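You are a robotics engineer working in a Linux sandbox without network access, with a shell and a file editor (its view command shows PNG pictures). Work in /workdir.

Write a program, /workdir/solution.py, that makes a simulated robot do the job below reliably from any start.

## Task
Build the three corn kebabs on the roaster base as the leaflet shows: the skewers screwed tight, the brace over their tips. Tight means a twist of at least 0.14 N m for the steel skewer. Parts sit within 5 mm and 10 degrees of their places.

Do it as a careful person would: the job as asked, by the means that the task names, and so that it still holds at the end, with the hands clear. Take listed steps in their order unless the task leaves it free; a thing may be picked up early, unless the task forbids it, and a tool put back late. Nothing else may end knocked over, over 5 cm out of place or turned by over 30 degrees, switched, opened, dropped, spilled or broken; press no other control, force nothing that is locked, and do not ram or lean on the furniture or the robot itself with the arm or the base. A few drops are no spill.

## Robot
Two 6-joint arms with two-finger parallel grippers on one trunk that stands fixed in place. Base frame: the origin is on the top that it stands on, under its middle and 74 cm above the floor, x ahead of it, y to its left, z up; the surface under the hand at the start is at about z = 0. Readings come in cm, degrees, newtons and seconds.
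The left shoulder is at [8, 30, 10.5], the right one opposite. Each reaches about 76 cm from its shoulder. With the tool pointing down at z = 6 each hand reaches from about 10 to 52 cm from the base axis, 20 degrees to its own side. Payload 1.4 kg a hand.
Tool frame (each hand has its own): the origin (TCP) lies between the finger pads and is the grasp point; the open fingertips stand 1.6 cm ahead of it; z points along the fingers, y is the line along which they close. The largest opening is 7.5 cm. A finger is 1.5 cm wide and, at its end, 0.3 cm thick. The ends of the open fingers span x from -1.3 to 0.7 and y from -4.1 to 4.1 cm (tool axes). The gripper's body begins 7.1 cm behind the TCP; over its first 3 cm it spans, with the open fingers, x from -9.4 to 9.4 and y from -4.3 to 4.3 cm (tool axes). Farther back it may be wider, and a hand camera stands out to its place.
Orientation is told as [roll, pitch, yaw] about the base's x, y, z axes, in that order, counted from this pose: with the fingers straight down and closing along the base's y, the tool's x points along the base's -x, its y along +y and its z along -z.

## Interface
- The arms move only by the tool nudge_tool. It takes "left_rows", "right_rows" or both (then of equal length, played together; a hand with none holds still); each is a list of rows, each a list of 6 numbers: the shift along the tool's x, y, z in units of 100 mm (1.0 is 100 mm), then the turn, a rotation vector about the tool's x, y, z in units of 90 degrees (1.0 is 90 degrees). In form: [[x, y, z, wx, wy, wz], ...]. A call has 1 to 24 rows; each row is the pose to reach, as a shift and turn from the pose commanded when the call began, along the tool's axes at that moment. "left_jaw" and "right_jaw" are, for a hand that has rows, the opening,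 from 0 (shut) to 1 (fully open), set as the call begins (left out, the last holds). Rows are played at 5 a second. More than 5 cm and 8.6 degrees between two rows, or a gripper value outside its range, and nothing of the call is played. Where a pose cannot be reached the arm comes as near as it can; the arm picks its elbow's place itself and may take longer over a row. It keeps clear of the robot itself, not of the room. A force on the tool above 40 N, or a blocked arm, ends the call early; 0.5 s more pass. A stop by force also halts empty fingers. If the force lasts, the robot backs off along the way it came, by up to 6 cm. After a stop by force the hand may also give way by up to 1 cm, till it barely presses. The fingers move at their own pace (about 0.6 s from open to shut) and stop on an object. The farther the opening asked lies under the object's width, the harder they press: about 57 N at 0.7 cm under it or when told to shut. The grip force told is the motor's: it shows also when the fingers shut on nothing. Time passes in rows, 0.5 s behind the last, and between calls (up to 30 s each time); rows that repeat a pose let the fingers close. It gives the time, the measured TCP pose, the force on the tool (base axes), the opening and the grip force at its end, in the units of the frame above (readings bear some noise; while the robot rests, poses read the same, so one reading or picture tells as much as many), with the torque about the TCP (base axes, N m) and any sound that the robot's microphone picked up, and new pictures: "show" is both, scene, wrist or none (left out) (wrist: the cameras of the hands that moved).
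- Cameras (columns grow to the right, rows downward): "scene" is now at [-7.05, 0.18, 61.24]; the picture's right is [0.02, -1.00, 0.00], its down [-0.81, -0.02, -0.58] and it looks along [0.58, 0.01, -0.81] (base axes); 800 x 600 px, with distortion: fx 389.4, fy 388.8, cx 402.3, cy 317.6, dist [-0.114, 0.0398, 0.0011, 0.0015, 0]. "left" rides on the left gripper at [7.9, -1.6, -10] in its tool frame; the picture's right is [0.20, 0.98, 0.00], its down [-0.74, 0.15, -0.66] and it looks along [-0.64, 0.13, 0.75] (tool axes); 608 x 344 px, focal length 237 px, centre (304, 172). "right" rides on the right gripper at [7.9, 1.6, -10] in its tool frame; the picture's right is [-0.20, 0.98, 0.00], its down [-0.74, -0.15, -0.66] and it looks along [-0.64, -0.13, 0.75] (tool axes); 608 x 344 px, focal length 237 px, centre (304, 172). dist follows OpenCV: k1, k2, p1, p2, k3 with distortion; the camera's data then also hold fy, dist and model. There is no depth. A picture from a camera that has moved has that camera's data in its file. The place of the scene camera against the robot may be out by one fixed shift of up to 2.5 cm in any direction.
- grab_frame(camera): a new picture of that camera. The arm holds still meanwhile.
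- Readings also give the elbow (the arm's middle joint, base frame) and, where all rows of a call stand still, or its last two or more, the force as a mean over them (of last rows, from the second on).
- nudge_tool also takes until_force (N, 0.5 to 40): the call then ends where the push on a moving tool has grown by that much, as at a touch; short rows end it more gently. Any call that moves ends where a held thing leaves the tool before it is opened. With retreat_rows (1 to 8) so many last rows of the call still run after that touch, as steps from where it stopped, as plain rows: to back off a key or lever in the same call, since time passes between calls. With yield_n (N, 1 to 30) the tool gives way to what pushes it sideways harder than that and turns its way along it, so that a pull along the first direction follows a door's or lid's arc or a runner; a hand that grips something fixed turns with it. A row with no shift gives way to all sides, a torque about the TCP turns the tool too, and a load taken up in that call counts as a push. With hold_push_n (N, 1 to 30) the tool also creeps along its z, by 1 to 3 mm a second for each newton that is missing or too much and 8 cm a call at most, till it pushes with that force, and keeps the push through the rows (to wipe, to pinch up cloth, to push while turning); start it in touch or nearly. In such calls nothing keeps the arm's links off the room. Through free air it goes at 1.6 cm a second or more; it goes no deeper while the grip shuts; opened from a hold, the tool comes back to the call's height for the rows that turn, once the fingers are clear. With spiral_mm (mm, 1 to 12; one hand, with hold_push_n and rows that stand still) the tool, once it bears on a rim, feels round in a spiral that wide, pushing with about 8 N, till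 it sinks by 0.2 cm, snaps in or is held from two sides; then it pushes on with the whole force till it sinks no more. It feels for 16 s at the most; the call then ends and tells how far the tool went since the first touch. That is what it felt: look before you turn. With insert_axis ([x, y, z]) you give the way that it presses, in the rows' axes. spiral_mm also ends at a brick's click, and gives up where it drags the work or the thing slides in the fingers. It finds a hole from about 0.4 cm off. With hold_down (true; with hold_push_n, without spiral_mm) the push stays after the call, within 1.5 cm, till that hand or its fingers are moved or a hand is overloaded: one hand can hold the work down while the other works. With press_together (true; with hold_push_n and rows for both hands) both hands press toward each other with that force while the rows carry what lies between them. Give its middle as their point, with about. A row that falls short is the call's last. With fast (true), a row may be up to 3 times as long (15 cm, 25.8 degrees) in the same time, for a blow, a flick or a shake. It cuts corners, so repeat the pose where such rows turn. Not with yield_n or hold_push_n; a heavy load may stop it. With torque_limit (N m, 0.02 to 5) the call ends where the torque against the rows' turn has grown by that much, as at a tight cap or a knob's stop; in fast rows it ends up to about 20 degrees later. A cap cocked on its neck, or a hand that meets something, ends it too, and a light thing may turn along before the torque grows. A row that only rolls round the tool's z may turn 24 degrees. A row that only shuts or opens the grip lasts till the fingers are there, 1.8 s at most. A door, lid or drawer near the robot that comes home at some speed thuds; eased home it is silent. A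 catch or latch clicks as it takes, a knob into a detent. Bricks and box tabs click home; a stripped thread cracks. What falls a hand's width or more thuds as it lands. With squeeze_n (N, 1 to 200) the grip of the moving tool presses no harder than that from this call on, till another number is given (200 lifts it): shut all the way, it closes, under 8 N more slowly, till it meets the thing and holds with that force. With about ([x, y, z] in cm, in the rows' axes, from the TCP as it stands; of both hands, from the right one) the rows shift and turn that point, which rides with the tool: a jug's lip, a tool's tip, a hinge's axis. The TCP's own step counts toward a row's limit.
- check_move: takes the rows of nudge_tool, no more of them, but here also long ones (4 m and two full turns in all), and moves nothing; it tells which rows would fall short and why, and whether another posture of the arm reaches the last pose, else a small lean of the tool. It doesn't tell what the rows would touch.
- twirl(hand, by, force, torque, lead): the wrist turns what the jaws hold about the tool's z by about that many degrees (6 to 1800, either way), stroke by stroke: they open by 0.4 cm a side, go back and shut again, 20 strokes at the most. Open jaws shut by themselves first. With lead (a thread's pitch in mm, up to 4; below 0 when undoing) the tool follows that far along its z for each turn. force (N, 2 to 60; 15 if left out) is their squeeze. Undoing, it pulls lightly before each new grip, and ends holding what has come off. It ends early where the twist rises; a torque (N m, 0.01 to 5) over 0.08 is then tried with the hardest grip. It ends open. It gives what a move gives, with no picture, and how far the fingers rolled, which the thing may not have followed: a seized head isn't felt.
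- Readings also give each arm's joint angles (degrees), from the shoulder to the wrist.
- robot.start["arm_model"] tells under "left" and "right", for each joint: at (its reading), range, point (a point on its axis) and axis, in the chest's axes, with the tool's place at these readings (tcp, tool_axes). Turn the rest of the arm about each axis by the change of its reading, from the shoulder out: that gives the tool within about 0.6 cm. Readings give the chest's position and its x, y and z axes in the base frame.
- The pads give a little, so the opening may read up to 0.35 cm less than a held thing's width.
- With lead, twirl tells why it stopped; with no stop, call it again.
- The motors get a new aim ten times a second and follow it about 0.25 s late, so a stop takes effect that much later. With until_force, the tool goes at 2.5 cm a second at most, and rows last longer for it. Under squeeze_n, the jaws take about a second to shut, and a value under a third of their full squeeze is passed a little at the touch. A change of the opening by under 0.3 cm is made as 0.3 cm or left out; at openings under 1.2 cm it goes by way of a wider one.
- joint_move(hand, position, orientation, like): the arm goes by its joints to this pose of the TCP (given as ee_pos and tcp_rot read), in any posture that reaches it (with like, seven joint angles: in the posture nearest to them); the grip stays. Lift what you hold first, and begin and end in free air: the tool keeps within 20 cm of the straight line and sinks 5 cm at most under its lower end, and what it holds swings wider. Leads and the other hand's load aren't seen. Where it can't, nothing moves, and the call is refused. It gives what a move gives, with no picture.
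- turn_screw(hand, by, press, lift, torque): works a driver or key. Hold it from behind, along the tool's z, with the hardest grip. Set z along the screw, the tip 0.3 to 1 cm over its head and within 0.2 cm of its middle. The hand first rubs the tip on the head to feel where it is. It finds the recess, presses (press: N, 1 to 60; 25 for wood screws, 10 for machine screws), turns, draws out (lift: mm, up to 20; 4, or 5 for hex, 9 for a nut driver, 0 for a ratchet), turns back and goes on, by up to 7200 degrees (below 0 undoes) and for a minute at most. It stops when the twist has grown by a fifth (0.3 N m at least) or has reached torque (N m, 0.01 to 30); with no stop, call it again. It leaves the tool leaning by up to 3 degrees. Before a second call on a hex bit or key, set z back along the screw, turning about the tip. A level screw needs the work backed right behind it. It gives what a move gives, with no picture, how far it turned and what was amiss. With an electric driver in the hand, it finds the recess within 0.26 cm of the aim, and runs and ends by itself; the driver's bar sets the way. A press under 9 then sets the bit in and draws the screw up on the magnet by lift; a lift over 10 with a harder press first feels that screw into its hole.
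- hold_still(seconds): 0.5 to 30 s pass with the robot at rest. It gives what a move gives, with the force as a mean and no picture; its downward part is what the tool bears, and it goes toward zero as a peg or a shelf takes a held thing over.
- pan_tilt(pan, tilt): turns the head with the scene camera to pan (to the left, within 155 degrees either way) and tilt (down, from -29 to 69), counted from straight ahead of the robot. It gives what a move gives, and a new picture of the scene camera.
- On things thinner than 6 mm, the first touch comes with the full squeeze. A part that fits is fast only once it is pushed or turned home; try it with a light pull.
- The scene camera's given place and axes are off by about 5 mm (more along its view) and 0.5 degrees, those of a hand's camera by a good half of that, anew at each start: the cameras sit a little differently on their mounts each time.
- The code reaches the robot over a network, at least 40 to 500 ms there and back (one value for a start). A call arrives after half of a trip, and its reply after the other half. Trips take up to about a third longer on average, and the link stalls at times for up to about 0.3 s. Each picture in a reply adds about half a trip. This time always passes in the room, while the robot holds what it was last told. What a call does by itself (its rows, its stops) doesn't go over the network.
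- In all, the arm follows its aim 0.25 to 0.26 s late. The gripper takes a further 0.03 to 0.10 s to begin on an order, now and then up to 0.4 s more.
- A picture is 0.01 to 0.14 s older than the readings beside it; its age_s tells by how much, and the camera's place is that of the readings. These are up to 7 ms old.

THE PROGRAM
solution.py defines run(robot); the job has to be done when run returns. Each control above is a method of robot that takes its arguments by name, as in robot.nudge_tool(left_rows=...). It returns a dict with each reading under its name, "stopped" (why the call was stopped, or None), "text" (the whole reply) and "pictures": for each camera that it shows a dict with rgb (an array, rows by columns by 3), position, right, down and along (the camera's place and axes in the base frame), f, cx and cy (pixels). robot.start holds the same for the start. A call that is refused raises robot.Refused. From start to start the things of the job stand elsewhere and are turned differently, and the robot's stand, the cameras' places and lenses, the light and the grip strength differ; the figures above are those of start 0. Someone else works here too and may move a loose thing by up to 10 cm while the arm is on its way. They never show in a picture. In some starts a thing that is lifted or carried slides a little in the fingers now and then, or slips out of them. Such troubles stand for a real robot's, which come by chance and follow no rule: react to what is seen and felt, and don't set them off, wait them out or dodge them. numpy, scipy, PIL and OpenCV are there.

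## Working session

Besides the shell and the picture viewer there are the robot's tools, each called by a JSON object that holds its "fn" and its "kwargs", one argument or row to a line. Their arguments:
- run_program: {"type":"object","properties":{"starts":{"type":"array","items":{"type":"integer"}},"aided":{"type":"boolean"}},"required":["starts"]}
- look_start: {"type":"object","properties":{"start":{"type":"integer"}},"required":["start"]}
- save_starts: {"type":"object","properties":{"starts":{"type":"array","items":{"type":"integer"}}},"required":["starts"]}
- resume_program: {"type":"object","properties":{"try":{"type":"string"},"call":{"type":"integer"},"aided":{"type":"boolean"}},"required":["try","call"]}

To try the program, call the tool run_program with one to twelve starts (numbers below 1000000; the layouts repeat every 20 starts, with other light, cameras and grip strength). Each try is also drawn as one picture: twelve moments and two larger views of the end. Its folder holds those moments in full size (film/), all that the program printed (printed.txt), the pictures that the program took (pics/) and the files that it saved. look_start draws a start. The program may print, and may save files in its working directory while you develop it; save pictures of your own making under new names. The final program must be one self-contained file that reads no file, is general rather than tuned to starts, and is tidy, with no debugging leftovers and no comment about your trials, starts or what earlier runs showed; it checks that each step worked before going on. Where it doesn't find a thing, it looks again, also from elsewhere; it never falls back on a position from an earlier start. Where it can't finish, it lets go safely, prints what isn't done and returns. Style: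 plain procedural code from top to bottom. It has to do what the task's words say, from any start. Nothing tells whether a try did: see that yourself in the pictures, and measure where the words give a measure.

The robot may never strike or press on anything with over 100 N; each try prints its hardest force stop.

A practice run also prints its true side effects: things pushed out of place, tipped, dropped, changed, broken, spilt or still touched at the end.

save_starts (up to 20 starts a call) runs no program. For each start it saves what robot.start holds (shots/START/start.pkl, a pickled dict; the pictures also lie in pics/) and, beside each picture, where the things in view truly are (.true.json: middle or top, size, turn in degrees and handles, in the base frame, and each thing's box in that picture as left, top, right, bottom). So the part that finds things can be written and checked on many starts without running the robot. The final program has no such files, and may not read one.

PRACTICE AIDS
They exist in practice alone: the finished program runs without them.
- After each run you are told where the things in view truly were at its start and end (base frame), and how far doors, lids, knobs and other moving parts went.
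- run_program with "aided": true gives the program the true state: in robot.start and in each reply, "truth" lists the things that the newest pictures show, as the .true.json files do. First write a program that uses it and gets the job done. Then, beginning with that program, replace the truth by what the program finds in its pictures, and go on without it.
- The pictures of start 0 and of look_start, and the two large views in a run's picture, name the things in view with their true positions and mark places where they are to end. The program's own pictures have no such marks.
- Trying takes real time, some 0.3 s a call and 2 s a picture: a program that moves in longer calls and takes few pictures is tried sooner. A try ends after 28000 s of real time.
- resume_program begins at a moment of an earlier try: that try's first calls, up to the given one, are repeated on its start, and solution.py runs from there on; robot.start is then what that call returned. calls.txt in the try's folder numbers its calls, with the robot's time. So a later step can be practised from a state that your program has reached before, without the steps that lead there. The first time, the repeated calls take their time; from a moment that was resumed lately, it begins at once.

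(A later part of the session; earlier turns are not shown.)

```bash
cd /workdir; ls runs; cat runs/015_start1/out.txt | cut -c1-260 | head -170
```

```text
002_start0
003_start0
004_start0
005_start0
006_start0
007_start0
008_start0
009_start0
010_start0
010_start1
010_start2
010_start4
011_start10
011_start11
011_start12
011_start13
011_start14
011_start15
011_start16
011_start5
011_start6
011_start7
011_start8
011_start9
012_start17
012_start18
012_start19
013_start0
013_start1
013_start2
014_start0
014_start5
014_start9
015_start0
015_start1
015_start2
015_start5
calibrated 652 spots [0.19 0.41] slack [0.08 0.02 0.03 0.03 0.03 0.03]
take skewer right [43.89 -8.82  1.26  0.36  0.12  0.  ] n 71
    sight skewer [ 0.09 -0.05 -0.   -0.17 -0.65  0.  ] share 0.681 like 1.363
    width 0.41
    held skewer n 81 slip [-0.01  0.01 -0.29 -0.76 -2.81 -0.1 ] share 0.571 0.57 at [44.32 -8.73  0.98 -2.62 -1.28 -0.09] true-est [-0.01  0.08  0.28]
    held skewer n 83 slip [ 0.    0.02 -0.12 -0.66 -1.61 -0.07] share 0.58 0.58 at [43.69 -9.02  3.57 -0.29 -0.14 -0.03] true-est [ 0.04  0.04 -0.02]
mount skewer 0 [41.25  7.27  2.35] low 1.371 n 83
    held skewer n 86 slip [ 0.    0.04 -0.22 -0.97 -2.3  -0.19] share 0.492 0.45 at [40.98  6.99  4.86 -0.08  0.31  9.56] true-est [ 0.03 -0.03  0.19]
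    site [-0.01  0.04 -0.24 -1.04 -2.25 -0.22  0.02 -0.07 -0.01  0.02 -0.   -0.23] shares [0.41 0.79 0.69 0.67] off [-0.28 -0.35  2.48]
    held skewer n 91 slip [ 0.01  0.02 -0.14 -0.65 -2.04 -0.09] share 0.588 0.59 at [41.29  7.33  3.02  0.4  -0.18  9.54] true-est [-0.13  0.19  0.03]
    site [ 0.    0.03 -0.2  -0.84 -2.42 -0.15 -0.13  0.02 -0.04  0.02 -0.    0.08] shares [0.55 0.85 0.51 0.67] off [-0.08  0.08  0.57]
    held skewer n 100 slip [-0.01  0.03 -0.24 -1.   -2.56 -0.18] share 0.477 0.38 at [41.33  7.16  2.42 -0.11  0.56  9.47] true-est [-0.02 -0.03 -0.07]
    site [-0.02  0.04 -0.29 -1.09 -2.21 -0.22 -0.08 -0.14 -0.18  0.02  0.03  0.1 ] shares [0.38 0.74 0.6  0.65] off [-0.06 -0.33 -0.17]
    held skewer n 106 slip [ 0.01  0.03 -0.24 -0.94 -2.73 -0.17] share 0.514 0.51 at [41.44  7.59  3.07 -0.42 -0.59  9.4 ] true-est [0.01 0.08 0.18]
    site [-0.01  0.03 -0.2  -0.93 -2.06 -0.16 -0.05 -0.05  0.03  0.02 -0.01 -0.07] shares [0.42 0.8  0.54 0.64] off [0.04 0.22 0.79]
    held skewer n 115 slip [ 0.03  0.01  0.13 -0.16  1.    0.03] share 0.652 0.56 at [40.77  7.06  2.53  2.7   1.34  9.66] true-est [ 0.02  0.08 -0.17]
    sunk [-0.55 -0.24  0.21] [ 1.  -0.2  3.1]
    held skewer n 118 slip [ 0.03  0.01  0.17 -0.09  1.65  0.06] share 0.633 0.63 at [40.64  6.82  3.68  3.87  2.34  9.62] true-est [-0.1   0.1  -0.31]
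    site [ 0.01  0.01  0.1  -0.17  0.85 -0.03 -0.05  0.01 -0.02  0.02  0.01  0.04] shares [0.59 0.86 0.54 0.64] off [-0.61 -0.41  1.23]
    held skewer n 127 slip [ 0.01  0.01  0.1  -0.21  0.82 -0.03] share 0.572 0.57 at [41.13  6.97  2.57  0.4   0.4   9.54] true-est [-0.18  0.18 -0.22]
    site [-0.02  0.01 -0.13 -0.75 -1.04 -0.12 -0.15  0.02 -0.1   0.03  0.    0.1 ] shares [0.43 0.71 0.57 0.66] off [-0.08 -0.2  -0.11]
    held skewer n 136 slip [ 0.02  0.02 -0.01 -0.46 -1.04 -0.04] share 0.628 0.51 at [41.46  7.34  3.09  0.14 -0.17  9.51] true-est [-0.08  0.08 -0.14]
    site [ 0.02  0.02  0.04 -0.36 -0.17 -0.   -0.13 -0.01 -0.03  0.02  0.01  0.06] shares [0.64 0.76 0.54 0.63] off [-0.03 -0.02  0.75]
    held skewer n 145 slip [ 0.03  0.01  0.11 -0.22  0.78  0.06] share 0.656 0.66 at [41.11  7.1   2.59  1.16  0.84  9.82] true-est [-0.04  0.   -0.24]
    site [ 0.02  0.01  0.13 -0.17  1.12  0.05 -0.03 -0.05 -0.01 -0.02  0.02  0.13] shares [0.64 0.72 0.54 0.65] off [-0.2  -0.27  0.26]
    held skewer n 153 slip [0.03 0.01 0.07 0.01 1.49 0.06] share 0.697 0.7 at [41.27  7.31  1.68  0.25 -0.24  9.74] true-est [ 0.    0.01 -0.13]
    sunk [ 0.   -0.04 -0.68] [3.  1.4 1.6]
    low [41.28  7.32  1.68  0.17 -0.3   9.74] [2.8 2.6 3.4]
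    sight skewer [-0.13 -0.16  0.    0.06 -0.17  0.  ] share 0.568 like 1.135
spin left [  52.19 -117.81] n 157
    stroke 0.41 None [0.05 0.11 0.06] [ 0.4 -0.9 -0.8]
      TRUE [([41.3, 7.3, 8.2], 112.0)]
    stroke 0.41 None [0.02 0.18 0.01] [ 0.3  0.5 -0.1]
      TRUE [([41.3, 7.3, 8.2], -53.0)]
    stroke 0.41 None [0.02 0.05 0.03] [-3.7  1.1  0.2]
      TRUE [([41.3, 7.3, 8.1], 141.0)]
    stroke 0.41 None [0.06 0.17 0.  ] [0.7 0.3 0.8]
      TRUE [([41.3, 7.3, 8.1], -26.0)]
    stroke 0.41 None [-0.01  0.15  0.06] [0.7 1.3 0.4]
      TRUE [([41.3, 7.3, 8.0], 169.0)]
    stroke 0.41 None [0.   0.05 0.03] [-1.1  0.9  0.2]
      TRUE [([41.3, 7.3, 8.0], 1.0)]
    stroke 0.41 None [0.05 0.11 0.06] [ 2.4 -0.5  0.8]
      TRUE [([41.3, 7.3, 8.0], -54.0)]
tighten left [-107.81 -162.81] n 201
  #209 t402 nudge_tool l [40.38, 6.34, 3.87] F[-1.1, 1.8, -0.9] T[0.01, 0.01, -0.01] w2.52 g37 stopped in row 8 (left hand): the torque grew by the amount asked; the commanded pose is now the measured one
    stroke 2.52 stopped in row 8 (left hand): the torque grew by the amount asked; the commanded pose is now the measured one [ 0.01  0.01 -0.01] [-1.1  1.8 -0.9]
      TRUE [([41.3, 7.3, 8.0], -66.0)]
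take skewer right [ 44.28 -16.58   1.27   0.05   0.21   0.  ] n 217
    sight skewer [ 0.12  0.06  0.   -0.8  -0.2   0.  ] share 0.82 like 1.64
    width 0.41
    held skewer n 226 slip [ 0.   -0.04 -0.04  0.09 -0.12  0.  ] share 0.648 0.65 at [ 44.44 -16.59   1.23  -0.83  -0.11   0.01] true-est [-0.04  0.    0.02]
    held skewer n 228 slip [-0.01 -0.05 -0.04  0.22 -0.39 -0.  ] share 0.735 0.73 at [ 44.26 -16.53   3.9   -0.57  -0.16   0.1 ] true-est [ 0.   -0.05 -0.05]
mount skewer 1 [33.5  11.87  2.35] low 1.371 n 228
    held skewer n 232 slip [ 0.01 -0.06 -0.13 -0.15 -0.7   0.03] share 0.548 0.55 at [33.7  11.78  4.9  -0.46  0.54 29.99] true-est [-0.05 -0.05  0.05]
    site [-0.02 -0.06 -0.16 -0.3  -0.84  0.01 -0.01 -0.09 -0.02  0.02 -0.01 -0.16] shares [0.53 0.66 0.67 0.68] off [ 0.17 -0.19  2.49]
    held skewer n 241 slip [-0.02 -0.06 -0.25 -0.48 -0.76 -0.01] share 0.49 0.49 at [33.62 11.92  2.71 -0.16  0.46 29.98] true-est [-0.1   0.02  0.14]
    site [-0.03 -0.06 -0.25 -0.48 -0.64 -0.01 -0.07 -0.07 -0.03 -0.01  0.01 -0.62] shares [0.47 0.87 0.62 0.61] off [-0.02 -0.07  0.33]
    held skewer n 243 slip [-0.   -0.05 -0.16 -0.28 -1.04  0.02] share 0.537 0.54 at [33.49 11.95  2.23 -0.16 -0.28 30.35] true-est [-0.17  0.09  0.12]
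    sunk [-0.13 -0.02 -0.15] [0.3 0.5 4. ]
    held skewer n 246 slip [ 0.02 -0.05 -0.11 -0.13 -0.96  0.04] share 0.734 0.73 at [33.29 11.77  3.38  0.44  0.36 30.42] true-est [-0.14 -0.01 -0.03]
    site [ 0.02 -0.06  0.02  0.11  0.58  0.06 -0.07 -0.05 -0.02 -0.02  0.01 -0.55] shares [0.68 0.71 0.66 0.62] off [-0.46 -0.31  1.14]
    held skewer n 253 slip [ 0.02 -0.05 -0.1  -0.1  -0.86  0.05] share 0.688 0.69 at [33.77 12.07  2.68 -1.14 -0.9  30.41] true-est [-0.13 -0.06 -0.03]
    site [ 0.01 -0.06  0.11  0.28  1.62  0.07 -0.08 -0.07 -0.04 -0.01  0.02 -0.36] shares [0.71 0.73 0.64 0.62] off [-0.07 -0.12  0.49]
    held skewer n 262 slip [ 0.02 -0.06 -0.11 -0.17 -0.91  0.05] share 0.678 0.68 at [33.88 12.12  2.82 -1.92 -1.73 30.42] true-est [-0.25  0.09 -0.06]
    site [ 0.01 -0.06  0.03  0.1   0.68  0.07 -0.17  0.01 -0.06 -0.03 -0.   -0.52] shares [0.66 0.58 0.6  0.62] off [0.04 0.09 0.54]
    held skewer n 264 slip [ 0.02 -0.06  0.08  0.75  2.   -0.  ] share 0.688 0.69 at [33.55 11.93  1.67  0.51 -0.11 30.23] true-est [-0.11 -0.02 -0.12]
    sunk [-0.14  0.06 -0.74] [0.5 0.9 0.4]
    low [33.53 11.94  1.66  0.51 -0.11 30.23] [1.1 1.1 2.7]
    sight skewer [-0.18 -0.06  0.    0.39 -0.31  0.  ] share 0.605 like 1.21
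spin left [  81.6 -158.4] n 268
    stroke 0.41 None [-0.06 -0.07  0.01] [-1.4  0.  -0.6]
      TRUE [([33.5, 11.9, 8.2], 71.0)]
    stroke 0.41 None [-0.07  0.13  0.05] [ 2.  -0.1  0.6]
      TRUE [([33.5, 11.9, 8.1], -168.0)]
    stroke 0.41 None [-0.03  0.05  0.07] [-1.8  0.5  1.7]
      TRUE [([33.5, 11.9, 8.1], -49.0)]
    stroke 0.41 None [-0.07  0.08 -0.01] [0.8 0.2 0.2]
      TRUE [([33.5, 11.9, 8.0], 72.0)]
    stroke 0.41 None [-0.11 -0.07  0.  ] [-0.2 -0.8  1.1]
      TRUE [([33.5, 11.9, 8.0], -33.0)]
tighten left [ -78.4 -168.4] n 309
  #318 t627 nudge_tool l [32.74, 10.86, 3.65] F[-1.0, 2.8, -1.6] T[-0.02, 0.03, 0.01] w2.49 g36 stopped in row 8 (left hand): the torque grew by the amount asked; the commanded pose is now the measured one
    stroke 2.49 stopped in row 8 (left hand): the torque grew by the amount asked; the commanded pose is now the measured one [-0.02  0.03  0.01] [-1.   2.8 -1.6]
      TRUE [([33.5, 11.9, 8.0], -45.0)]
take skewer right [ 44.73 -24.37   1.22  -0.37   0.33   0.  ] n 325
    sight skewer [ 0.01  0.1   0.   -0.32 -0.16  0.  ] share 0.683 like 1.366
    width 0.41
    held skewer n 335 slip [-0.   -0.   -0.01 -0.66 -0.38 -0.01] share 0.59 0.59 at [ 44.8  -24.3    1.21  -1.18   0.75  -0.01] true-est [-3.36 31.61  0.04]
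    held skewer n 337 slip [ 0.   -0.01 -0.08 -0.61 -1.16 -0.01] share 0.806 0.81 at [ 44.51 -24.3    3.61  -1.07   0.72   0.1 ] true-est [-3.08 31.61 -2.35]
mount skewer 2 [33.4   2.86  2.35] low 1.371 n 337
    held skewer n 341 slip [ 0.01 -0.03 -0.07 -0.5  -1.01 -0.02] share 0.62 0.62 at [32.94  2.46  5.2   1.02  0.77 40.23] true-est [ 0.44  9.35 -3.95]
    site [ 0.01 -0.03  0.01 -0.36 -0.36 -0.   -0.1  -0.17  0.03 -0.    0.04  0.06] shares [0.71 0.92 0.59 0.71] off [-0.61 -0.66  2.96]
    held skewer n 348 slip [ 0.   -0.04 -0.13 -0.56 -1.52 -0.04] share 0.676 0.68 at [33.62  3.09  2.65 -0.83 -0.67 40.19] true-est [-0.03  8.89 -1.4 ]
    site [-0.01 -0.03 -0.14 -0.68 -1.24 -0.06 -0.17 -0.04  0.05  0.05  0.02 -0.33] shares [0.63 0.94 0.49 0.69] off [0.01 0.1  0.34]
    held skewer n 350 slip [-0.02 -0.04 -0.34 -0.92 -2.83 -0.1 ] share 0.535 0.48 at [33.66  3.08  1.99 -1.95 -1.72 39.93] true-est [ 0.07  9.02 -0.74]
    sunk [ 0.07  0.14 -0.31] [ 0.2 -0.2  6.3]
    held skewer n 353 slip [-0.01 -0.03 -0.6   0.07 -4.84 -0.03] share 0.567 0.52 at [33.71  3.28  3.05 -1.95 -3.41 40.02] true-est [ 0.02  9.02 -1.79]
    site [ 0.02 -0.04  0.06 -0.14  0.39  0.01 -0.21 -0.01  0.04  0.06  0.03 -0.14] shares [0.72 0.95 0.49 0.66] off [-0.35 -0.17  1.38]
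    held skewer n 359 slip [-0.01 -0.03 -0.22 -0.79 -2.16 -0.07] share 0.611 0.61 at [33.94  3.04  2.54 -2.12 -1.59 39.98] true-est [ 7.61  4.55 -1.28]
    site [-0.01 -0.03 -0.13 -0.68 -1.17 -0.06 -0.18  0.    0.03  0.04  0.01 -0.33] shares [0.63 0.93 0.56 0.7 ] off [0.24 0.06 0.31]
    held skewer n 368 slip [-0.02 -0.04 -0.23 -0.83 -1.83 -0.09] share 0.509 0.51 at [33.48  2.78  2.46 -0.12 -0.09 40.27] true-est [ 7.83  4.63 -1.21]
    site [-0.02 -0.03 -0.17 -0.74 -1.24 -0.08 -0.14 -0.07  0.01  0.07  0.02 -0.33] shares [0.57 0.94 0.49 0.67] off [-0.16 -0.23  0.18]
    held skewer n 377 slip [-0.   -0.03 -0.18 -0.55 -1.79 -0.05] share 0.569 0.57 at [33.6   3.02  2.83 -0.12 -0.66 40.66] true-est [ 7.72  4.46 -1.58]
    site [-0.01 -0.03 -0.12 -0.6  -0.93 -0.06 -0.15 -0.02 -0.    0.04  0.02 -0.32] shares [0.57 0.94 0.51 0.68] off [-0.04  0.01  0.54]
    held skewer n 379 slip [-0.02 -0.04 -0.22 -0.81 -1.54 -0.09] share 0.495 0.5 at [33.43  2.8   2.11 -0.23 -0.38 40.62] true-est [ 0.09  9.14 -0.86]
    sunk [-0.13 -0.11 -0.25] [-0.6 -0.7  3.1]
    held skewer n 382 slip [ 0.02 -0.03  0.03 -0.26  0.17  0.01] share 0.735 0.62 at [33.15  2.66  4.1   1.65  1.05 40.81] true-est [ 0.15  9.11 -2.85]
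    site [ 0.02 -0.03  0.04 -0.21  0.27  0.   -0.16 -0.06  0.04  0.04  0.03 -0.07] shares [0.73 0.87 0.56 0.65] off [-0.46 -0.3   1.8 ]
    held skewer n 391 slip [-0.01 -0.03 -0.18 -0.7  -1.47 -0.05] share 0.587 0.59 at [33.69  2.77  2.28 -0.88 -0.65 40.73] true-est [ 7.71  4.7  -1.03]
    site [-0.02 -0.04 -0.15 -0.72 -0.99 -0.08 -0.15 -0.04  0.02  0.05  0.   -0.48] shares [0.6  0.94 0.57 0.69] off [ 0.09 -0.21 -0.02]
    held skewer n 401 slip [-0.   -0.04 -0.31 -0.66 -2.73 -0.07] share 0.578 0.58 at [33.98  3.15  2.73 -1.05 -1.63 40.63] true-est [ 7.44  4.44 -1.48]
    site [ 0.   -0.03 -0.08 -0.54 -0.53 -0.03 -0.18  0.01  0.04  0.06  0.01 -0.26] shares [0.63 0.92 0.52 0.66] off [0.16 0.07 0.65]
    held skewer n 407 slip [-0.01 -0.04 -0.27 -0.71 -2.29 -0.08] share 0.569 0.57 at [33.92  3.05  2.59 -1.05 -1.29 40.84] true-est [ 7.5   4.5  -1.33]
    site [-0.01 -0.03 -0.13 -0.68 -1.04 -0.05 -0.14 -0.09  0.02  0.06  0.02 -0.21] shares [0.63 0.87 0.51 0.68] off [ 0.23 -0.04  0.4 ]
    held skewer n 409 slip [-0.01 -0.04 -0.27 -0.84 -2.23 -0.08] share 0.533 0.53 at [33.79  2.95  2.04 -1.38 -1.34 40.79] true-est [ 7.67  4.61 -0.79]
    sunk [ 0.21 -0.02 -0.29] [-0.9 -0.6  6.9]
    held skewer n 412 slip [-0.   -0.04 -0.19 -0.62 -1.57 -0.05] share 0.613 0.61 at [33.45  2.67  3.5  -0.24 -0.41 40.86] true-est [ 7.88  4.77 -2.25]
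    site [-0.   -0.04 -0.06 -0.51 -0.25 -0.03 -0.11 -0.11  0.03  0.03  0.03 -0.17] shares [0.61 0.93 0.48 0.67] off [-0.21 -0.46  1.31]
    held skewer n 421 slip [-0.   -0.04 -0.3  -0.79 -2.49 -0.08] share 0.598 0.6 at [33.75  3.36  2.46 -1.39 -1.56 40.64] true-est [-0.09  8.72 -1.21]
    site [-0.01 -0.03 -0.06 -0.54 -0.24 -0.05 -0.14 -0.09  0.03  0.06  0.02 -0.25] shares [0.62 0.89 0.59 0.68] off [-0.05  0.18  0.37]
    held skewer n 425 slip [-0.   -0.04 -0.24 -0.7  -2.   -0.06] share 0.608 0.61 at [33.82  3.27  2.49 -1.21 -0.94 40.67] true-est [ 7.62  4.24 -1.24]
    site [-0.01 -0.03 -0.1  -0.64 -0.67 -0.05 -0.14 -0.09  0.04  0.05  0.01 -0.22] shares [0.64 0.94 0.63 0.7 ] off [0.12 0.17 0.32]
    held skewer n 427 slip [-0.02 -0.05 -0.29 -0.76 -3.53 -0.11] share 0.504 0.5 at [33.87  3.06  1.28 -2.1  -2.06 40.57] true-est [ 7.68  4.58 -0.03]
    sunk [ 0.3   0.09 -1.03] [0.6 1.1 3.2]
    low [33.86  3.07  1.27 -2.1  -2.06 40.57] [-0.2  1.3  4.5]
    sight skewer [-0.03 -0.14  0.   -0.11 -0.58  0.  ] share 0.623 like 1.246
spin left [  55.27 -144.73] n 431
    stroke 0.43 None [0.08 0.01 0.03] [-0.7  0.8 -0.1]
      TRUE []
    stroke 0.41 None [-0.01 -0.09  0.05] [-2.1  1.4 -0.2]
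      TRUE []
    stroke 0.41 None [-0.01  0.02  0.01] [0.5 1.3 1. ]
      TRUE []
    stroke 0.41 None [-0.02 -0.1   0.05] [-2.3  1.1 -0.8]
      TRUE []
    stroke 0.41 None [-0.03 -0.01  0.02] [-2.2  1.6  0.3]
      TRUE []
    stroke 0.41 None [-0.02 -0.05  0.1 ] [-2.9  3.  -2.7]
      TRUE []
tighten left [-109.73 -174.73] n 481
  #490 t928 nudge_tool l [32.25, 1.78, 3.83] F[-0.9, 2.2, -0.4] T[0.04, 0.02, -0.03] w2.52 g36 stopped in row 7 (left hand): the torque grew by the amount asked; the commanded pose is now the measured one
    stroke 2.52 stopped in row 7 (left hand): the torque grew by the amount asked; the commanded pose is now the measured one [ 0.04  0.02 -0.03] [-0.9  2.2 -0.4]
      TRUE []
take corn left [29.01 24.89  1.29  0.    0.    0.  ] n 498
    sight corn [-0.14  0.02 -0.    1.14  0.71  0.  ] share 0.686 like 1.247
    width 4.58
    held corn n 505 slip [ 0.01 -0.02 -0.04  1.1  -0.23 -0.09] share 0.644 0.64 at [28.89 24.95  1.25  0.72 -0.34 -0.1 ] true-est [ 0.19  0.05 -0.05]
    held corn n 507 slip [ 0.02 -0.03 -0.04  1.   -0.05 -0.13] share 0.625 0.62 at [28.94 24.97  4.21  1.   -0.45 -0.14] true-est [ 0.14  0.03 -0.11]
mount corn 0 [41.25  7.27 14.87] low 6.035 n 507
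    held corn n 511 slip [ 0.02 -0.02 -0.04  0.83  0.05 -0.12] share 0.689 0.69 at [ 41.26   7.44  17.63   0.41  -0.15 -29.69] true-est [ 0.03 -0.04  0.07]
    site [ 0.05 -0.02 -0.04 -0.11  1.82 -0.09  0.02  0.06  0.15  0.02  0.03  0.56] shares [0.62 0.83 0.78 0.72] off [-0.01  0.15  2.9 ]
    held corn n 517 slip [ 0.01 -0.05  0.08  0.69  3.34 -0.21] share 0.625 0.58 at [ 41.24   7.29  15.39   0.44  -1.48 -29.81] true-est [ 0.06  0.04 -0.19]
    site [ 0.01 -0.05  0.07  0.39  3.23 -0.21 -0.03  0.1   0.01 -0.    0.02  0.34] shares [0.55 0.5  0.82 0.68] off [-0.04  0.06  0.52]
    held corn n 519 slip [ 0.02 -0.05  0.08  0.55  3.3  -0.21] share 0.625 0.63 at [ 41.01   7.27  13.7    0.96  -1.71 -30.01] true-est [ 0.07  0.07 -0.1 ]
    sunk [-0.27  0.04 -1.16] [ 1.4 -0.7  0.4]
    low [ 41.09   7.38   5.86   0.91  -1.78 -29.86] [-0.1 -0.9  0.1]
    sight corn [-0.1   0.15 -0.    1.   -0.02  0.  ] share 0.612 like 1.113
take corn left [45.11 24.71  1.15  0.    0.    0.  ] n 523
    sight corn [-0.03  0.19 -0.    0.72  0.18  0.  ] share 0.759 like 1.38
    width 4.47
    held corn n 532 slip [ 0.02 -0.03  0.    0.04  1.32 -0.03] share 0.66 0.66 at [45.06 24.88  1.15  2.02 -0.1  -0.03] true-est [0.1  0.02 0.05]
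    held corn n 534 slip [ 0.03 -0.02  0.02 -0.38  4.53  0.  ] share 0.552 0.55 at [44.76 24.87  3.91  5.73 -0.39  0.07] true-est [ 0.13  0.04 -0.  ]
mount corn 1 [33.5  11.87 14.87] low 5.552 n 534
    held corn n 538 slip [ 0.02 -0.01  0.01 -0.08  0.38 -0.04] share 0.65 0.65 at [ 33.54  11.87  17.77  -2.76   2.5  -30.09] true-est [ 0.02  0.08 -0.07]
    site [ 0.03 -0.01  0.01 -0.06  0.25 -0.05  0.04  0.06  0.02 -0.03  0.05 -0.02] shares [0.67 0.58 0.71 0.68] off [0.11 0.   2.92]
    held corn n 543 slip [ 0.04 -0.01  0.03 -0.19  2.94 -0.03] share 0.54 0.54 at [ 33.34  11.95  15.24   2.43  -1.8  -29.9 ] true-est [-0.08 -0.01 -0.04]
    site [ 0.05 -0.    0.03  0.07  2.9  -0.04 -0.04 -0.03  0.01  0.02  0.07  0.19] shares [0.5  0.75 0.74 0.75] off [-0.19 -0.01  0.38]
    held corn n 550 slip [ 0.03 -0.    0.01 -0.28  1.59 -0.03] share 0.683 0.68 at [ 33.51  11.89  15.3   -0.69   1.07 -29.88] true-est [ 0.   -0.01 -0.  ]
    site [ 0.03  0.    0.01 -0.38  1.63 -0.01  0.01  0.01  0.06 -0.    0.07  0.22] shares [0.56 0.33 0.77 0.75] off [ 0.05 -0.03  0.49]
```

```bash
cd /workdir; cat w/dev.py; ls runs/015_start1 runs/015_start1/ov | head -80; nproc; free -g
```

```text
import pickle,glob,sys,time
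for f in sorted(glob.glob('/workdir/src/[a-y]_*.py')): exec(compile(open(f).read(),f,'exec'))
np.set_printoptions(precision=2,suppress=True,linewidth=200)
note=print
def fresh(): S.skewers=[None]*3;S.fault={'left':USUAL_FAULT.copy(),'right':USUAL_FAULT.copy(),'scene':np.zeros(6)}
def rq(r,h): return inverse(h,np.array(r[h+'_ee_pos']),Rotation.from_euler('xyz',r[h+'_tcp_rot'],degrees=True).as_matrix()@TOOL_DOWN)
def overlay(v,curves,size=300,pad=1.3,gam=0.7,txt=''):
    U=project(v,np.vstack(curves));u=(U.min(0)+U.max(0))/2;s=size/((U.max(0)-U.min(0)).max()*pad)
    M=np.array([[s,0,size/2-u[0]*s],[0,s,size/2-u[1]*s]])
    im=cv2.warpAffine(v.image[...,::-1],M,(size,size),flags=cv2.INTER_CUBIC);im=((im/255.)**gam*255).astype(np.uint8)
    for p in (U-u)*s+size/2: cv2.circle(im,(int(round(p[0])),int(round(p[1]))),1,(255,0,255),-1)
    cv2.putText(im,txt,(2,12),0,.45,(255,0,0),1)
    return im
def sheet(ims,cols=6,out='/workdir/w/o.png'):
    ims=list(ims)
    while len(ims)%cols: ims.append(ims[0]*0)
    cv2.imwrite(out,np.vstack([np.hstack(ims[i:i+cols]) for i in range(0,len(ims),cols)]))
exec(open('/workdir/w/devlog.py').read().split('_run = run')[0].replace('def note(','def note2('))
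def dataset(k,cal=True):
    """views of the survey of start k, truth"""
    d=sorted(glob.glob('/workdir/runs/01[012]_start%d'%k))[0];L=load_log(d+'/log.pkl');fresh();V=[];T=[];last=L[0][2]
    for name,kw,r in L[1:]:
        if 'time' in r: last=r
        for t in r.get('truth') or []:
            if not any(t['name']==u['name'] and norm(np.array(t['centre'])-u['centre'])<1 for u in T): T.append(t)
        for h,p in _unpack(r)['pictures'].items():
            V.append(make_view(h,p,{g:(rq(last,g),last[g+'_width']) for g in HANDS}))
    if cal:
        S.fault,S.spots,poses=pickle.load(open('/workdir/w/cal/%d.pkl'%k,'rb'))
        for v,p in zip(V,poses): place_view(v);v.eye,v.axes,v.f=p
    return V,T
STARTS=[0,1,2]+list(range(4,20))

def crop(v,p,r,size=100):
    u=project(v,p);s=size/(2*r*v.f/((p-v.eye)@v.axes[:,2]))
    return cv2.warpAffine(v.image[...,::-1],np.array([[s,0,size/2-u[0]*s],[0,s,size/2-u[1]*s]]),(size,size),flags=cv2.INTER_CUBIC)
runs/015_start1:
calls.txt
film
film.png
log.pkl
out.txt
ov
pics
printed.txt
solution.py

runs/015_start1/ov:
0081_right1.jpg
0083_right1.jpg
0086_right1.jpg
0086_right4.jpg
0086_scene4.jpg
0091_right1.jpg
0091_right4.jpg
0091_scene4.jpg
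0100_right1.jpg
0100_right4.jpg
0100_scene4.jpg
0106_right1.jpg
0106_right4.jpg
0106_scene4.jpg
0115_right1.jpg
0118_right1.jpg
0118_right4.jpg
0118_scene4.jpg
0127_right1.jpg
0127_right4.jpg
0127_scene4.jpg
0136_right1.jpg
0136_right4.jpg
0136_scene4.jpg
0145_right1.jpg
0145_right4.jpg
0145_scene4.jpg
0153_right1.jpg
0226_right1.jpg
0228_right1.jpg
0232_right1.jpg
0232_right4.jpg
0232_scene4.jpg
0241_right1.jpg
0241_right4.jpg
0241_scene4.jpg
0243_right1.jpg
0246_right1.jpg
0246_right4.jpg
0246_scene4.jpg
0253_right1.jpg
0253_right4.jpg
0253_scene4.jpg
0262_right1.jpg
0262_right4.jpg
0262_scene4.jpg
0264_right1.jpg
0335_right1.jpg
0337_right1.jpg
0341_right1.jpg
0341_right4.jpg
0341_scene4.jpg
0348_right1.jpg
0348_right4.jpg
0348_scene4.jpg
0350_right1.jpg
0353_right1.jpg
0353_right4.jpg
0353_scene4.jpg
0359_right1.jpg
0359_right4.jpg
0359_scene4.jpg
0368_right1.jpg
0368_right4.jpg
0368_scene4.jpg
0377_right1.jpg
0377_right4.jpg
0377_scene4.jpg
2
               total        used        free      shared  buff/cache   available
Mem:               3           0           3           0           0           3
Swap:              0           0           0
```

```bash
cd /workdir; cat runs/015_start1/out.txt | cut -c1-260 | tail -n +171; echo ------; cat runs/015_start2/out.txt | cut -c1-200 | head -90; cat > w/ovs.py <<'E'
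import sys,cv2,numpy as np
# ovs.py RUN cols scale x0,y0,x1,y1 names...
d='/workdir/runs/'+sys.argv[1]+'/ov/';cols=int(sys.argv[2]);s=float(sys.argv[3]);c=eval(sys.argv[4]);ims=[]
for n in sys.argv[5:]:
    import glob
    f=sorted(glob.glob(d+n+'*'))[0];im=cv2.imread(f)
    if 'scene' not in f: im=im[c[1]:c[3],c[0]:c[2]]
    im=cv2.resize(im,(int((c[2]-c[0])*s),int((c[3]-c[1])*s)));cv2.putText(im,n,(3,15),0,.5,(0,0,255),1);ims.append(im)
while len(ims)%cols: ims.append(ims[0]*0)
cv2.imwrite('/workdir/w/o.png',np.vstack([np.hstack(ims[i:i+cols]) for i in range(0,len(ims),cols)]))
E
python3 w/ovs.py 015_start1 2 0.75 0,0,1216,688 0083_right1 0091_right4 0100_right4 0153_right1
```

```text
    held corn n 552 slip [ 0.04 -0.01  0.03 -0.12  3.65 -0.02] share 0.644 0.64 at [ 33.42  12.06  13.56   1.18  -0.66 -29.76] true-est [-0.04 -0.04 -0.06]
    sunk [-0.05  0.14 -1.25] [ 0.9 -0.9  0.8]
    low [ 33.4   11.97   5.29   0.94  -0.49 -29.86] [0.6 0.3 0.6]
    sight corn [-0.06  0.12 -0.    0.77 -0.34  0.  ] share 0.796 like 1.447
take corn left [17.5  22.89  0.22  0.    0.    0.  ] n 556
    sight corn [-0.06  0.31 -0.    0.5  -1.4   0.  ] share 0.734 like 1.313
  #559 t1037 nudge_tool l [17.49, 23.28, 6.39] F[0.5, -1.0, 0.9] T[-0.02, 0.05, 0.03] w6.29 g0  left hand out of reach, approached as far as the arm can: row 2 (row 2: the arm would meet the robot's body; short by 0.9 cm and 0.0 degrees)
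  #560 t1038 nudge_tool l [17.45, 23.29, 6.3] F[-0.5, 0.2, 1.2] T[0.03, 0.03, 0.02] w6.29 g0  left hand out of reach, approached as far as the arm can: row 1 (row 1: the arm would meet the robot's body; short by 0.7 cm and 0.0 degrees)
Traceback (most recent call last):
  File "solution.py", line 1741, in run
    try: _run(Tape(robot, *REPLAY))
         ~~~~^^^^^^^^^^^^^^^^^^^^^^
  File "solution.py", line 1662, in run
    mount(fetch(kind, k), k)
          ~~~~~^^^^^^^^^
  File "solution.py", line 1603, in fetch
    take(pick)
    ~~~~^^^^^^
  File "solution.py", line 1496, in take
    raise Trouble(f"the {hand} hand is held up on its way to the {part.kind}")
<run_path>.Trouble: the left hand is held up on its way to the corn

cpu 81.466
------
calibrated 627 spots [0.17 0.37] slack [0.08 0.03 0.03 0.03 0.03 0.02]
take skewer right [ 44.05 -13.71   1.23   0.12  -0.11   0.  ] n 71
    sight skewer [-0.01 -0.1  -0.   -0.2   0.1   0.  ] share 0.89 like 1.78
    width 0.37
    held skewer n 82 slip [ 0.01 -0.05 -0.07  0.19 -0.42  0.1 ] share 0.712 0.71 at [ 44.09 -13.76   1.16  -0.41  -0.34   0.1 ] true-est [-0.04  0.1   0.09]
    held skewer n 84 slip [-0.   -0.05 -0.06  0.17 -0.44  0.09] share 0.717 0.72 at [ 43.59 -13.89   3.67   0.41  -0.04   0.18] true-est [-0.04  0.09  0.08]
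mount skewer 0 [44.47  4.35  2.24] low 1.262 n 84
    held skewer n 87 slip [-0.01  0.02 -0.51 -1.6  -4.1  -0.19] share 0.378 0.38 at [44.69  4.15  4.46 -3.13 -0.45 19.99] true-est [-0.02 -0.1   0.5 ]
    site [-0.01  0.03 -0.4  -1.91 -2.29 -0.15  0.05 -0.08 -0.   -0.01  0.01  0.05] shares [0.37 0.74 0.35 0.57] off [ 0.11 -0.47  2.32]
    held skewer n 92 slip [-0.01  0.03 -0.62 -2.03 -4.85 -0.23] share 0.411 0.41 at [44.64  4.65  2.59 -1.76 -1.66 19.75] true-est [-0.13  0.04  0.56]
    site [-0.01  0.03 -0.48 -1.84 -3.94 -0.18 -0.1   0.02 -0.09  0.02  0.01 -0.02] shares [0.4  0.71 0.25 0.53] off [-0.05  0.25  0.39]
    held skewer n 101 slip [ 0.02  0.02 -0.17 -0.88 -1.72 -0.12] share 0.465 0.36 at [44.22  4.22  3.02  2.79  0.92 20.03] true-est [-0.14  0.07  0.14]
    site [-0.01  0.03 -0.36 -1.51 -2.86 -0.13 -0.07  0.06 -0.04  0.    0.01  0.  ] shares [0.32 0.75 0.3  0.54] off [-0.18 -0.06  0.54]
    held skewer n 108 slip [-0.01  0.03 -0.59 -1.98 -4.43 -0.21] share 0.398 0.4 at [44.76  4.37  2.41 -1.35 -0.37 19.88] true-est [-0.   -0.13  0.55]
    site [-0.02  0.03 -0.47 -2.1  -3.37 -0.17 -0.01 -0.06 -0.01  0.    0.01  0.03] shares [0.39 0.73 0.24 0.54] off [ 0.17 -0.17  0.28]
    held skewer n 113 slip [ 0.    0.03 -0.47 -1.33 -4.37 -0.21] share 0.386 0.33 at [44.37  4.49  1.91 -0.25 -1.47 19.89] true-est [-0.14 -0.02  0.44]
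    sunk [-0.1   0.06 -0.34] [1.5 0.9 2.8]
    held skewer n 116 slip [-0.01  0.06 -0.65 -2.34 -4.97 -0.32] share 0.446 0.45 at [44.41  4.45  3.14 -0.73 -0.6  19.79] true-est [-0.12 -0.08  0.61]
    site [-0.01  0.05 -0.56 -2.32 -4.2  -0.24 -0.05  0.01 -0.02  0.01  0.01  0.01] shares [0.45 0.85 0.27 0.54] off [-0.2   0.02  0.97]
    held skewer n 125 slip [ 0.01  0.02 -0.1  -0.8  -1.21 -0.13] share 0.454 0.39 at [44.14  4.22  3.02  3.2   1.06 20.07] true-est [-0.02 -0.14  0.05]
    site [-0.01  0.04 -0.25 -1.45 -2.02 -0.13 -0.02 -0.06 -0.03 -0.    0.02  0.01] shares [0.32 0.75 0.28 0.55] off [-0.24 -0.21  0.59]
    held skewer n 129 slip [-0.01  0.02 -0.58 -1.85 -4.52 -0.18] share 0.432 0.43 at [44.73  4.58  2.41 -2.13 -1.28 20.16] true-est [ 0.02 -0.13  0.54]
    site [-0.01  0.03 -0.45 -1.95 -3.49 -0.16  0.01 -0.08 -0.02 -0.01  0.02  0.02] shares [0.42 0.79 0.25 0.53] off [0.18 0.03 0.27]
    held skewer n 138 slip [-0.01  0.04 -0.65 -2.17 -4.95 -0.26] share 0.446 0.45 at [44.94  4.56  2.77 -1.87 -1.02 19.8 ] true-est [-0.12  0.06  0.69]
    site [-0.01  0.04 -0.54 -2.14 -3.99 -0.22 -0.11  0.07 -0.03  0.02  0.   -0.05] shares [0.44 0.92 0.29 0.53] off [0.24 0.2  0.6 ]
    held skewer n 145 slip [-0.01  0.05 -0.63 -2.07 -4.91 -0.25] share 0.355 0.35 at [44.5   4.23  1.7  -0.52 -0.44 19.82] true-est [ 0.06 -0.18  0.65]
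    sunk [-0.09 -0.05 -0.57] [2.  1.9 3.7]
    low [44.5   4.26  1.69 -0.68 -0.56 19.83] [1.3 0.5 2.5]
    sight skewer [ 0.39  0.17 -0.   -0.34  0.04  0.  ] share 0.136 like 0.272
spin left [ 36.3 -98.7] n 149
    stroke 0.0 None [ 0.04 -0.02  0.01] [ 1.9 -0.7  1. ]
      TRUE []
    stroke 0.0 None [ 0.03 -0.02  0.02] [-2.3  1.2 -0.9]
      TRUE []
    stroke 0.0 None [ 0.   -0.03  0.02] [-2.5  0.9 -1.1]
      TRUE []
    stroke 0.0 None [0.01 0.   0.06] [-1.6  1.1 -1.3]
      TRUE []
    stroke 0.0 None [-0.01 -0.02  0.03] [-1.7  1.2 -1. ]
      TRUE []
    stroke 0.0 None [ 0.   -0.01 -0.02] [-2.1  0.8 -1.1]
      TRUE []
    stroke 0.0 None [0.02 0.01 0.01] [-2.1  2.4 -1.9]
      TRUE []
    stroke 0.0 None [-0.03 -0.01 -0.02] [ 0.3 -0.4  0.8]
      TRUE []
    stroke 0.0 None [ 0.04  0.02 -0.01] [2.  0.3 0.5]
      TRUE []
tighten left [-123.7 -158.7] n 206
    stroke 0.0 None [ 0.   -0.01  0.04] [ 1.2 -1.3  2.2]
      TRUE []
    stroke 0.0 None [0.02 0.03 0.02] [ 0.9 -1.5  2.3]
      TRUE []
  #226 t378 nudge_tool l [44.52, 5.13, 3.66] F[-1.0, 1.1, -0.3] T[-0.1, 0.12, 0.0] w0.51 g34 stopped in row 12 (left hand): the torque grew by the amount asked; the commanded pose is now the measured 
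    stroke 0.51 stopped in row 12 (left hand): the torque grew by the amount asked; the commanded pose is now the measured one [-0.1   0.12  0.  ] [-1.   1.1 -0.3]
      TRUE []
take skewer right [ 44.06 -21.49   1.23  -0.25  -0.03   0.  ] n 233
    sight skewer [-0.04  0.04 -0.   -0.52  0.05  0.  ] share 0.89 like 1.779
    width 0.41
    held skewer n 242 slip [ 0.01 -0.03  0.01 -0.13 -0.37  0.07] share 0.716 0.72 at [ 44.08 -21.49   1.24  -1.16   0.09   0.06] true-est [0.06 0.08 0.01]
    held skewer n 244 slip [ 0.01 -0.03 -0.03 -0.14 -1.    0.08] share 0.841 0.84 at [ 43.67 -21.52   3.74  -0.88   0.03   0.12] true-est [0.03 0.12 0.01]
mount skewer 1 [36.85  9.17  2.24] low 1.262 n 244
    held skewer n 247 slip [-0.02  0.02 -0.25 -0.16 -2.27 -0.04] share 0.448 0.45 at [36.68  9.12  4.63 -0.28 -0.4  40.01] true-est [0.15 0.02 0.32]
    site [-0.01  0.04  0.04 -0.49  0.1  -0.1   0.05 -0.03 -0.02  0.01  0.02  0.17] shares [0.45 0.77 0.29 0.59] off [-0.3  -0.32  2.67]
    held skewer n 256 slip [-0.02  0.02 -0.42 -0.15 -4.14 -0.04] share 0.542 0.47 at [37.23  9.63  2.17 -2.35 -3.45 39.84] true-est [-0.05  0.17  0.5 ]
    site [-0.    0.02 -0.1  -0.3  -1.52 -0.07 -0.11  0.09  0.02  0.01 -0.    0.31] shares [0.46 0.73 0.23 0.53] off [0.08 0.29 0.25]
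    held skewer n 265 slip [-0.01  0.02 -0.49 -0.47 -4.93 -0.09] share 0.443 0.44 at [37.24  9.35  2.33 -2.29 -2.3  39.84] true-est [0.03 0.12 0.53]
    site [-0.01  0.04 -0.32 -1.46 -3.29 -0.18 -0.01  0.04 -0.07 -0.02  0.02 -0.13] shares [0.46 0.71 0.3  0.52] off [ 0.34 -0.05  0.19]
    held skewer n 275 slip [-0.01  0.03 -0.4  -1.7  -3.86 -0.23] share 0.396 0.4 at [36.84  9.02  2.46 -0.34  0.13 39.73] true-est [-0.    0.06  0.29]
    site [-0.01  0.05 -0.31 -1.86 -2.35 -0.2  -0.09 -0.03 -0.18  0.02  0.03  0.19] shares [0.43 0.66 0.32 0.57] off [-0.23 -0.35  0.13]
    held skewer n 282 slip [-0.01  0.03 -0.41 -1.75 -3.84 -0.19] share 0.419 0.42 at [36.85  9.33  1.87 -0.86 -1.4  39.94] true-est [0.15 0.03 0.49]
    sunk [-0.11  0.11 -0.56] [-2.  -1.3  0.2]
    low [36.96  9.29  1.91 -0.86 -1.54 39.79] [0.7 0.8 3.3]
    sight skewer [ 0.71  0.53  0.    0.15 -0.04  0.  ] share 0.086 like 0.172
spin left [  55.97 -124.03] n 286
    stroke 0.0 None [ 0.02 -0.01  0.  ] [-1.6  0.6  0.6]
      TRUE []
    stroke 0.0 None [0.01 0.   0.02] [-2.3  0.4 -1.5]
      TRUE []
    stroke 0.0 None [-0.02  0.    0.02] [-1.   0.  -1.4]
      TRUE []
    stroke 0.0 None [-0.01 -0.01  0.01] [-1.2  0.2 -0.1]
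      TRUE []
    stroke 0.0 None [-0.02 -0.01  0.02] [-2.   1.   0.1]
      TRUE []
    stroke 0.0 None [-0.01  0.01  0.04] [-0.6 -0.1  0.3]
      TRUE []
    stroke 0.0 None [ 0.   -0.02  0.02] [-2.   0.2 -1.9]
      TRUE []
tighten left [-104.03 -164.03] n 342
```

View /workdir/w/o.png

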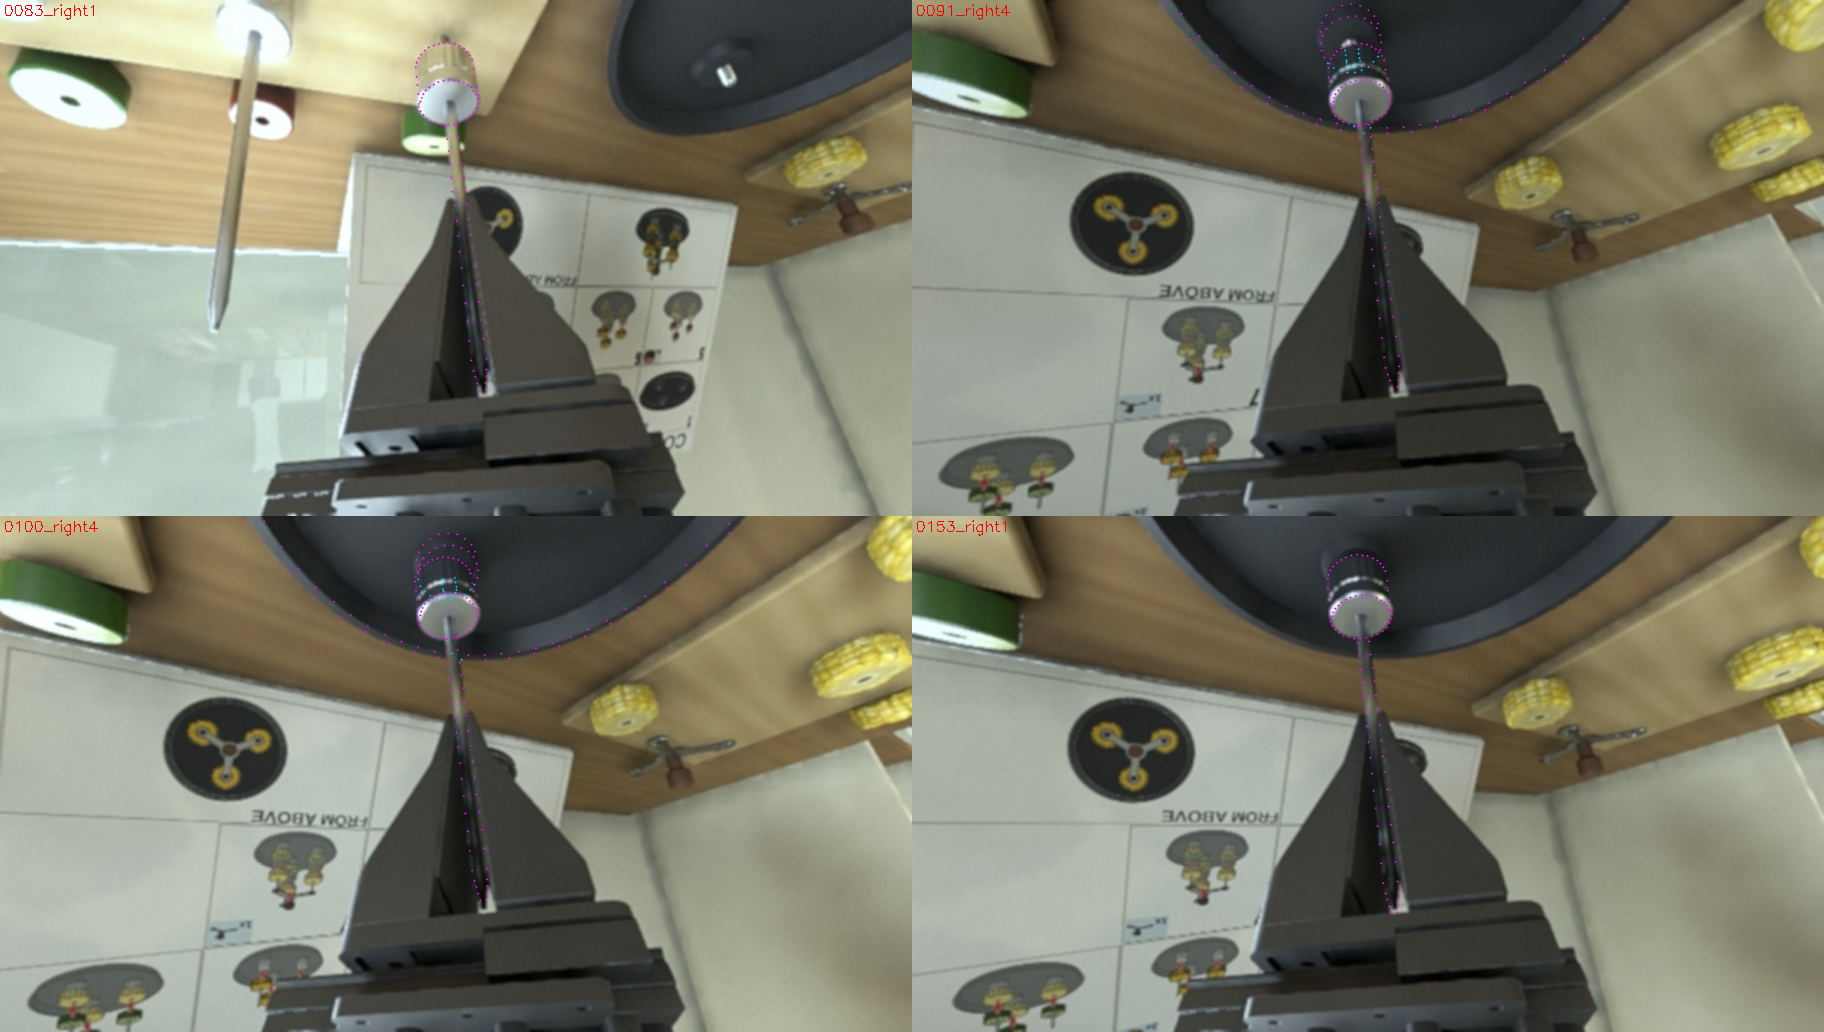

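```bash
cd /workdir; python3 w/ovs.py 015_start2 5 2 500,0,690,240 0082_right1 0084_right1 0087_right1 0092_right4 0101_right1 0108_right1 0113_right1 0138_right4 0145_right1 0256_right1
```

```text
(no output)
```

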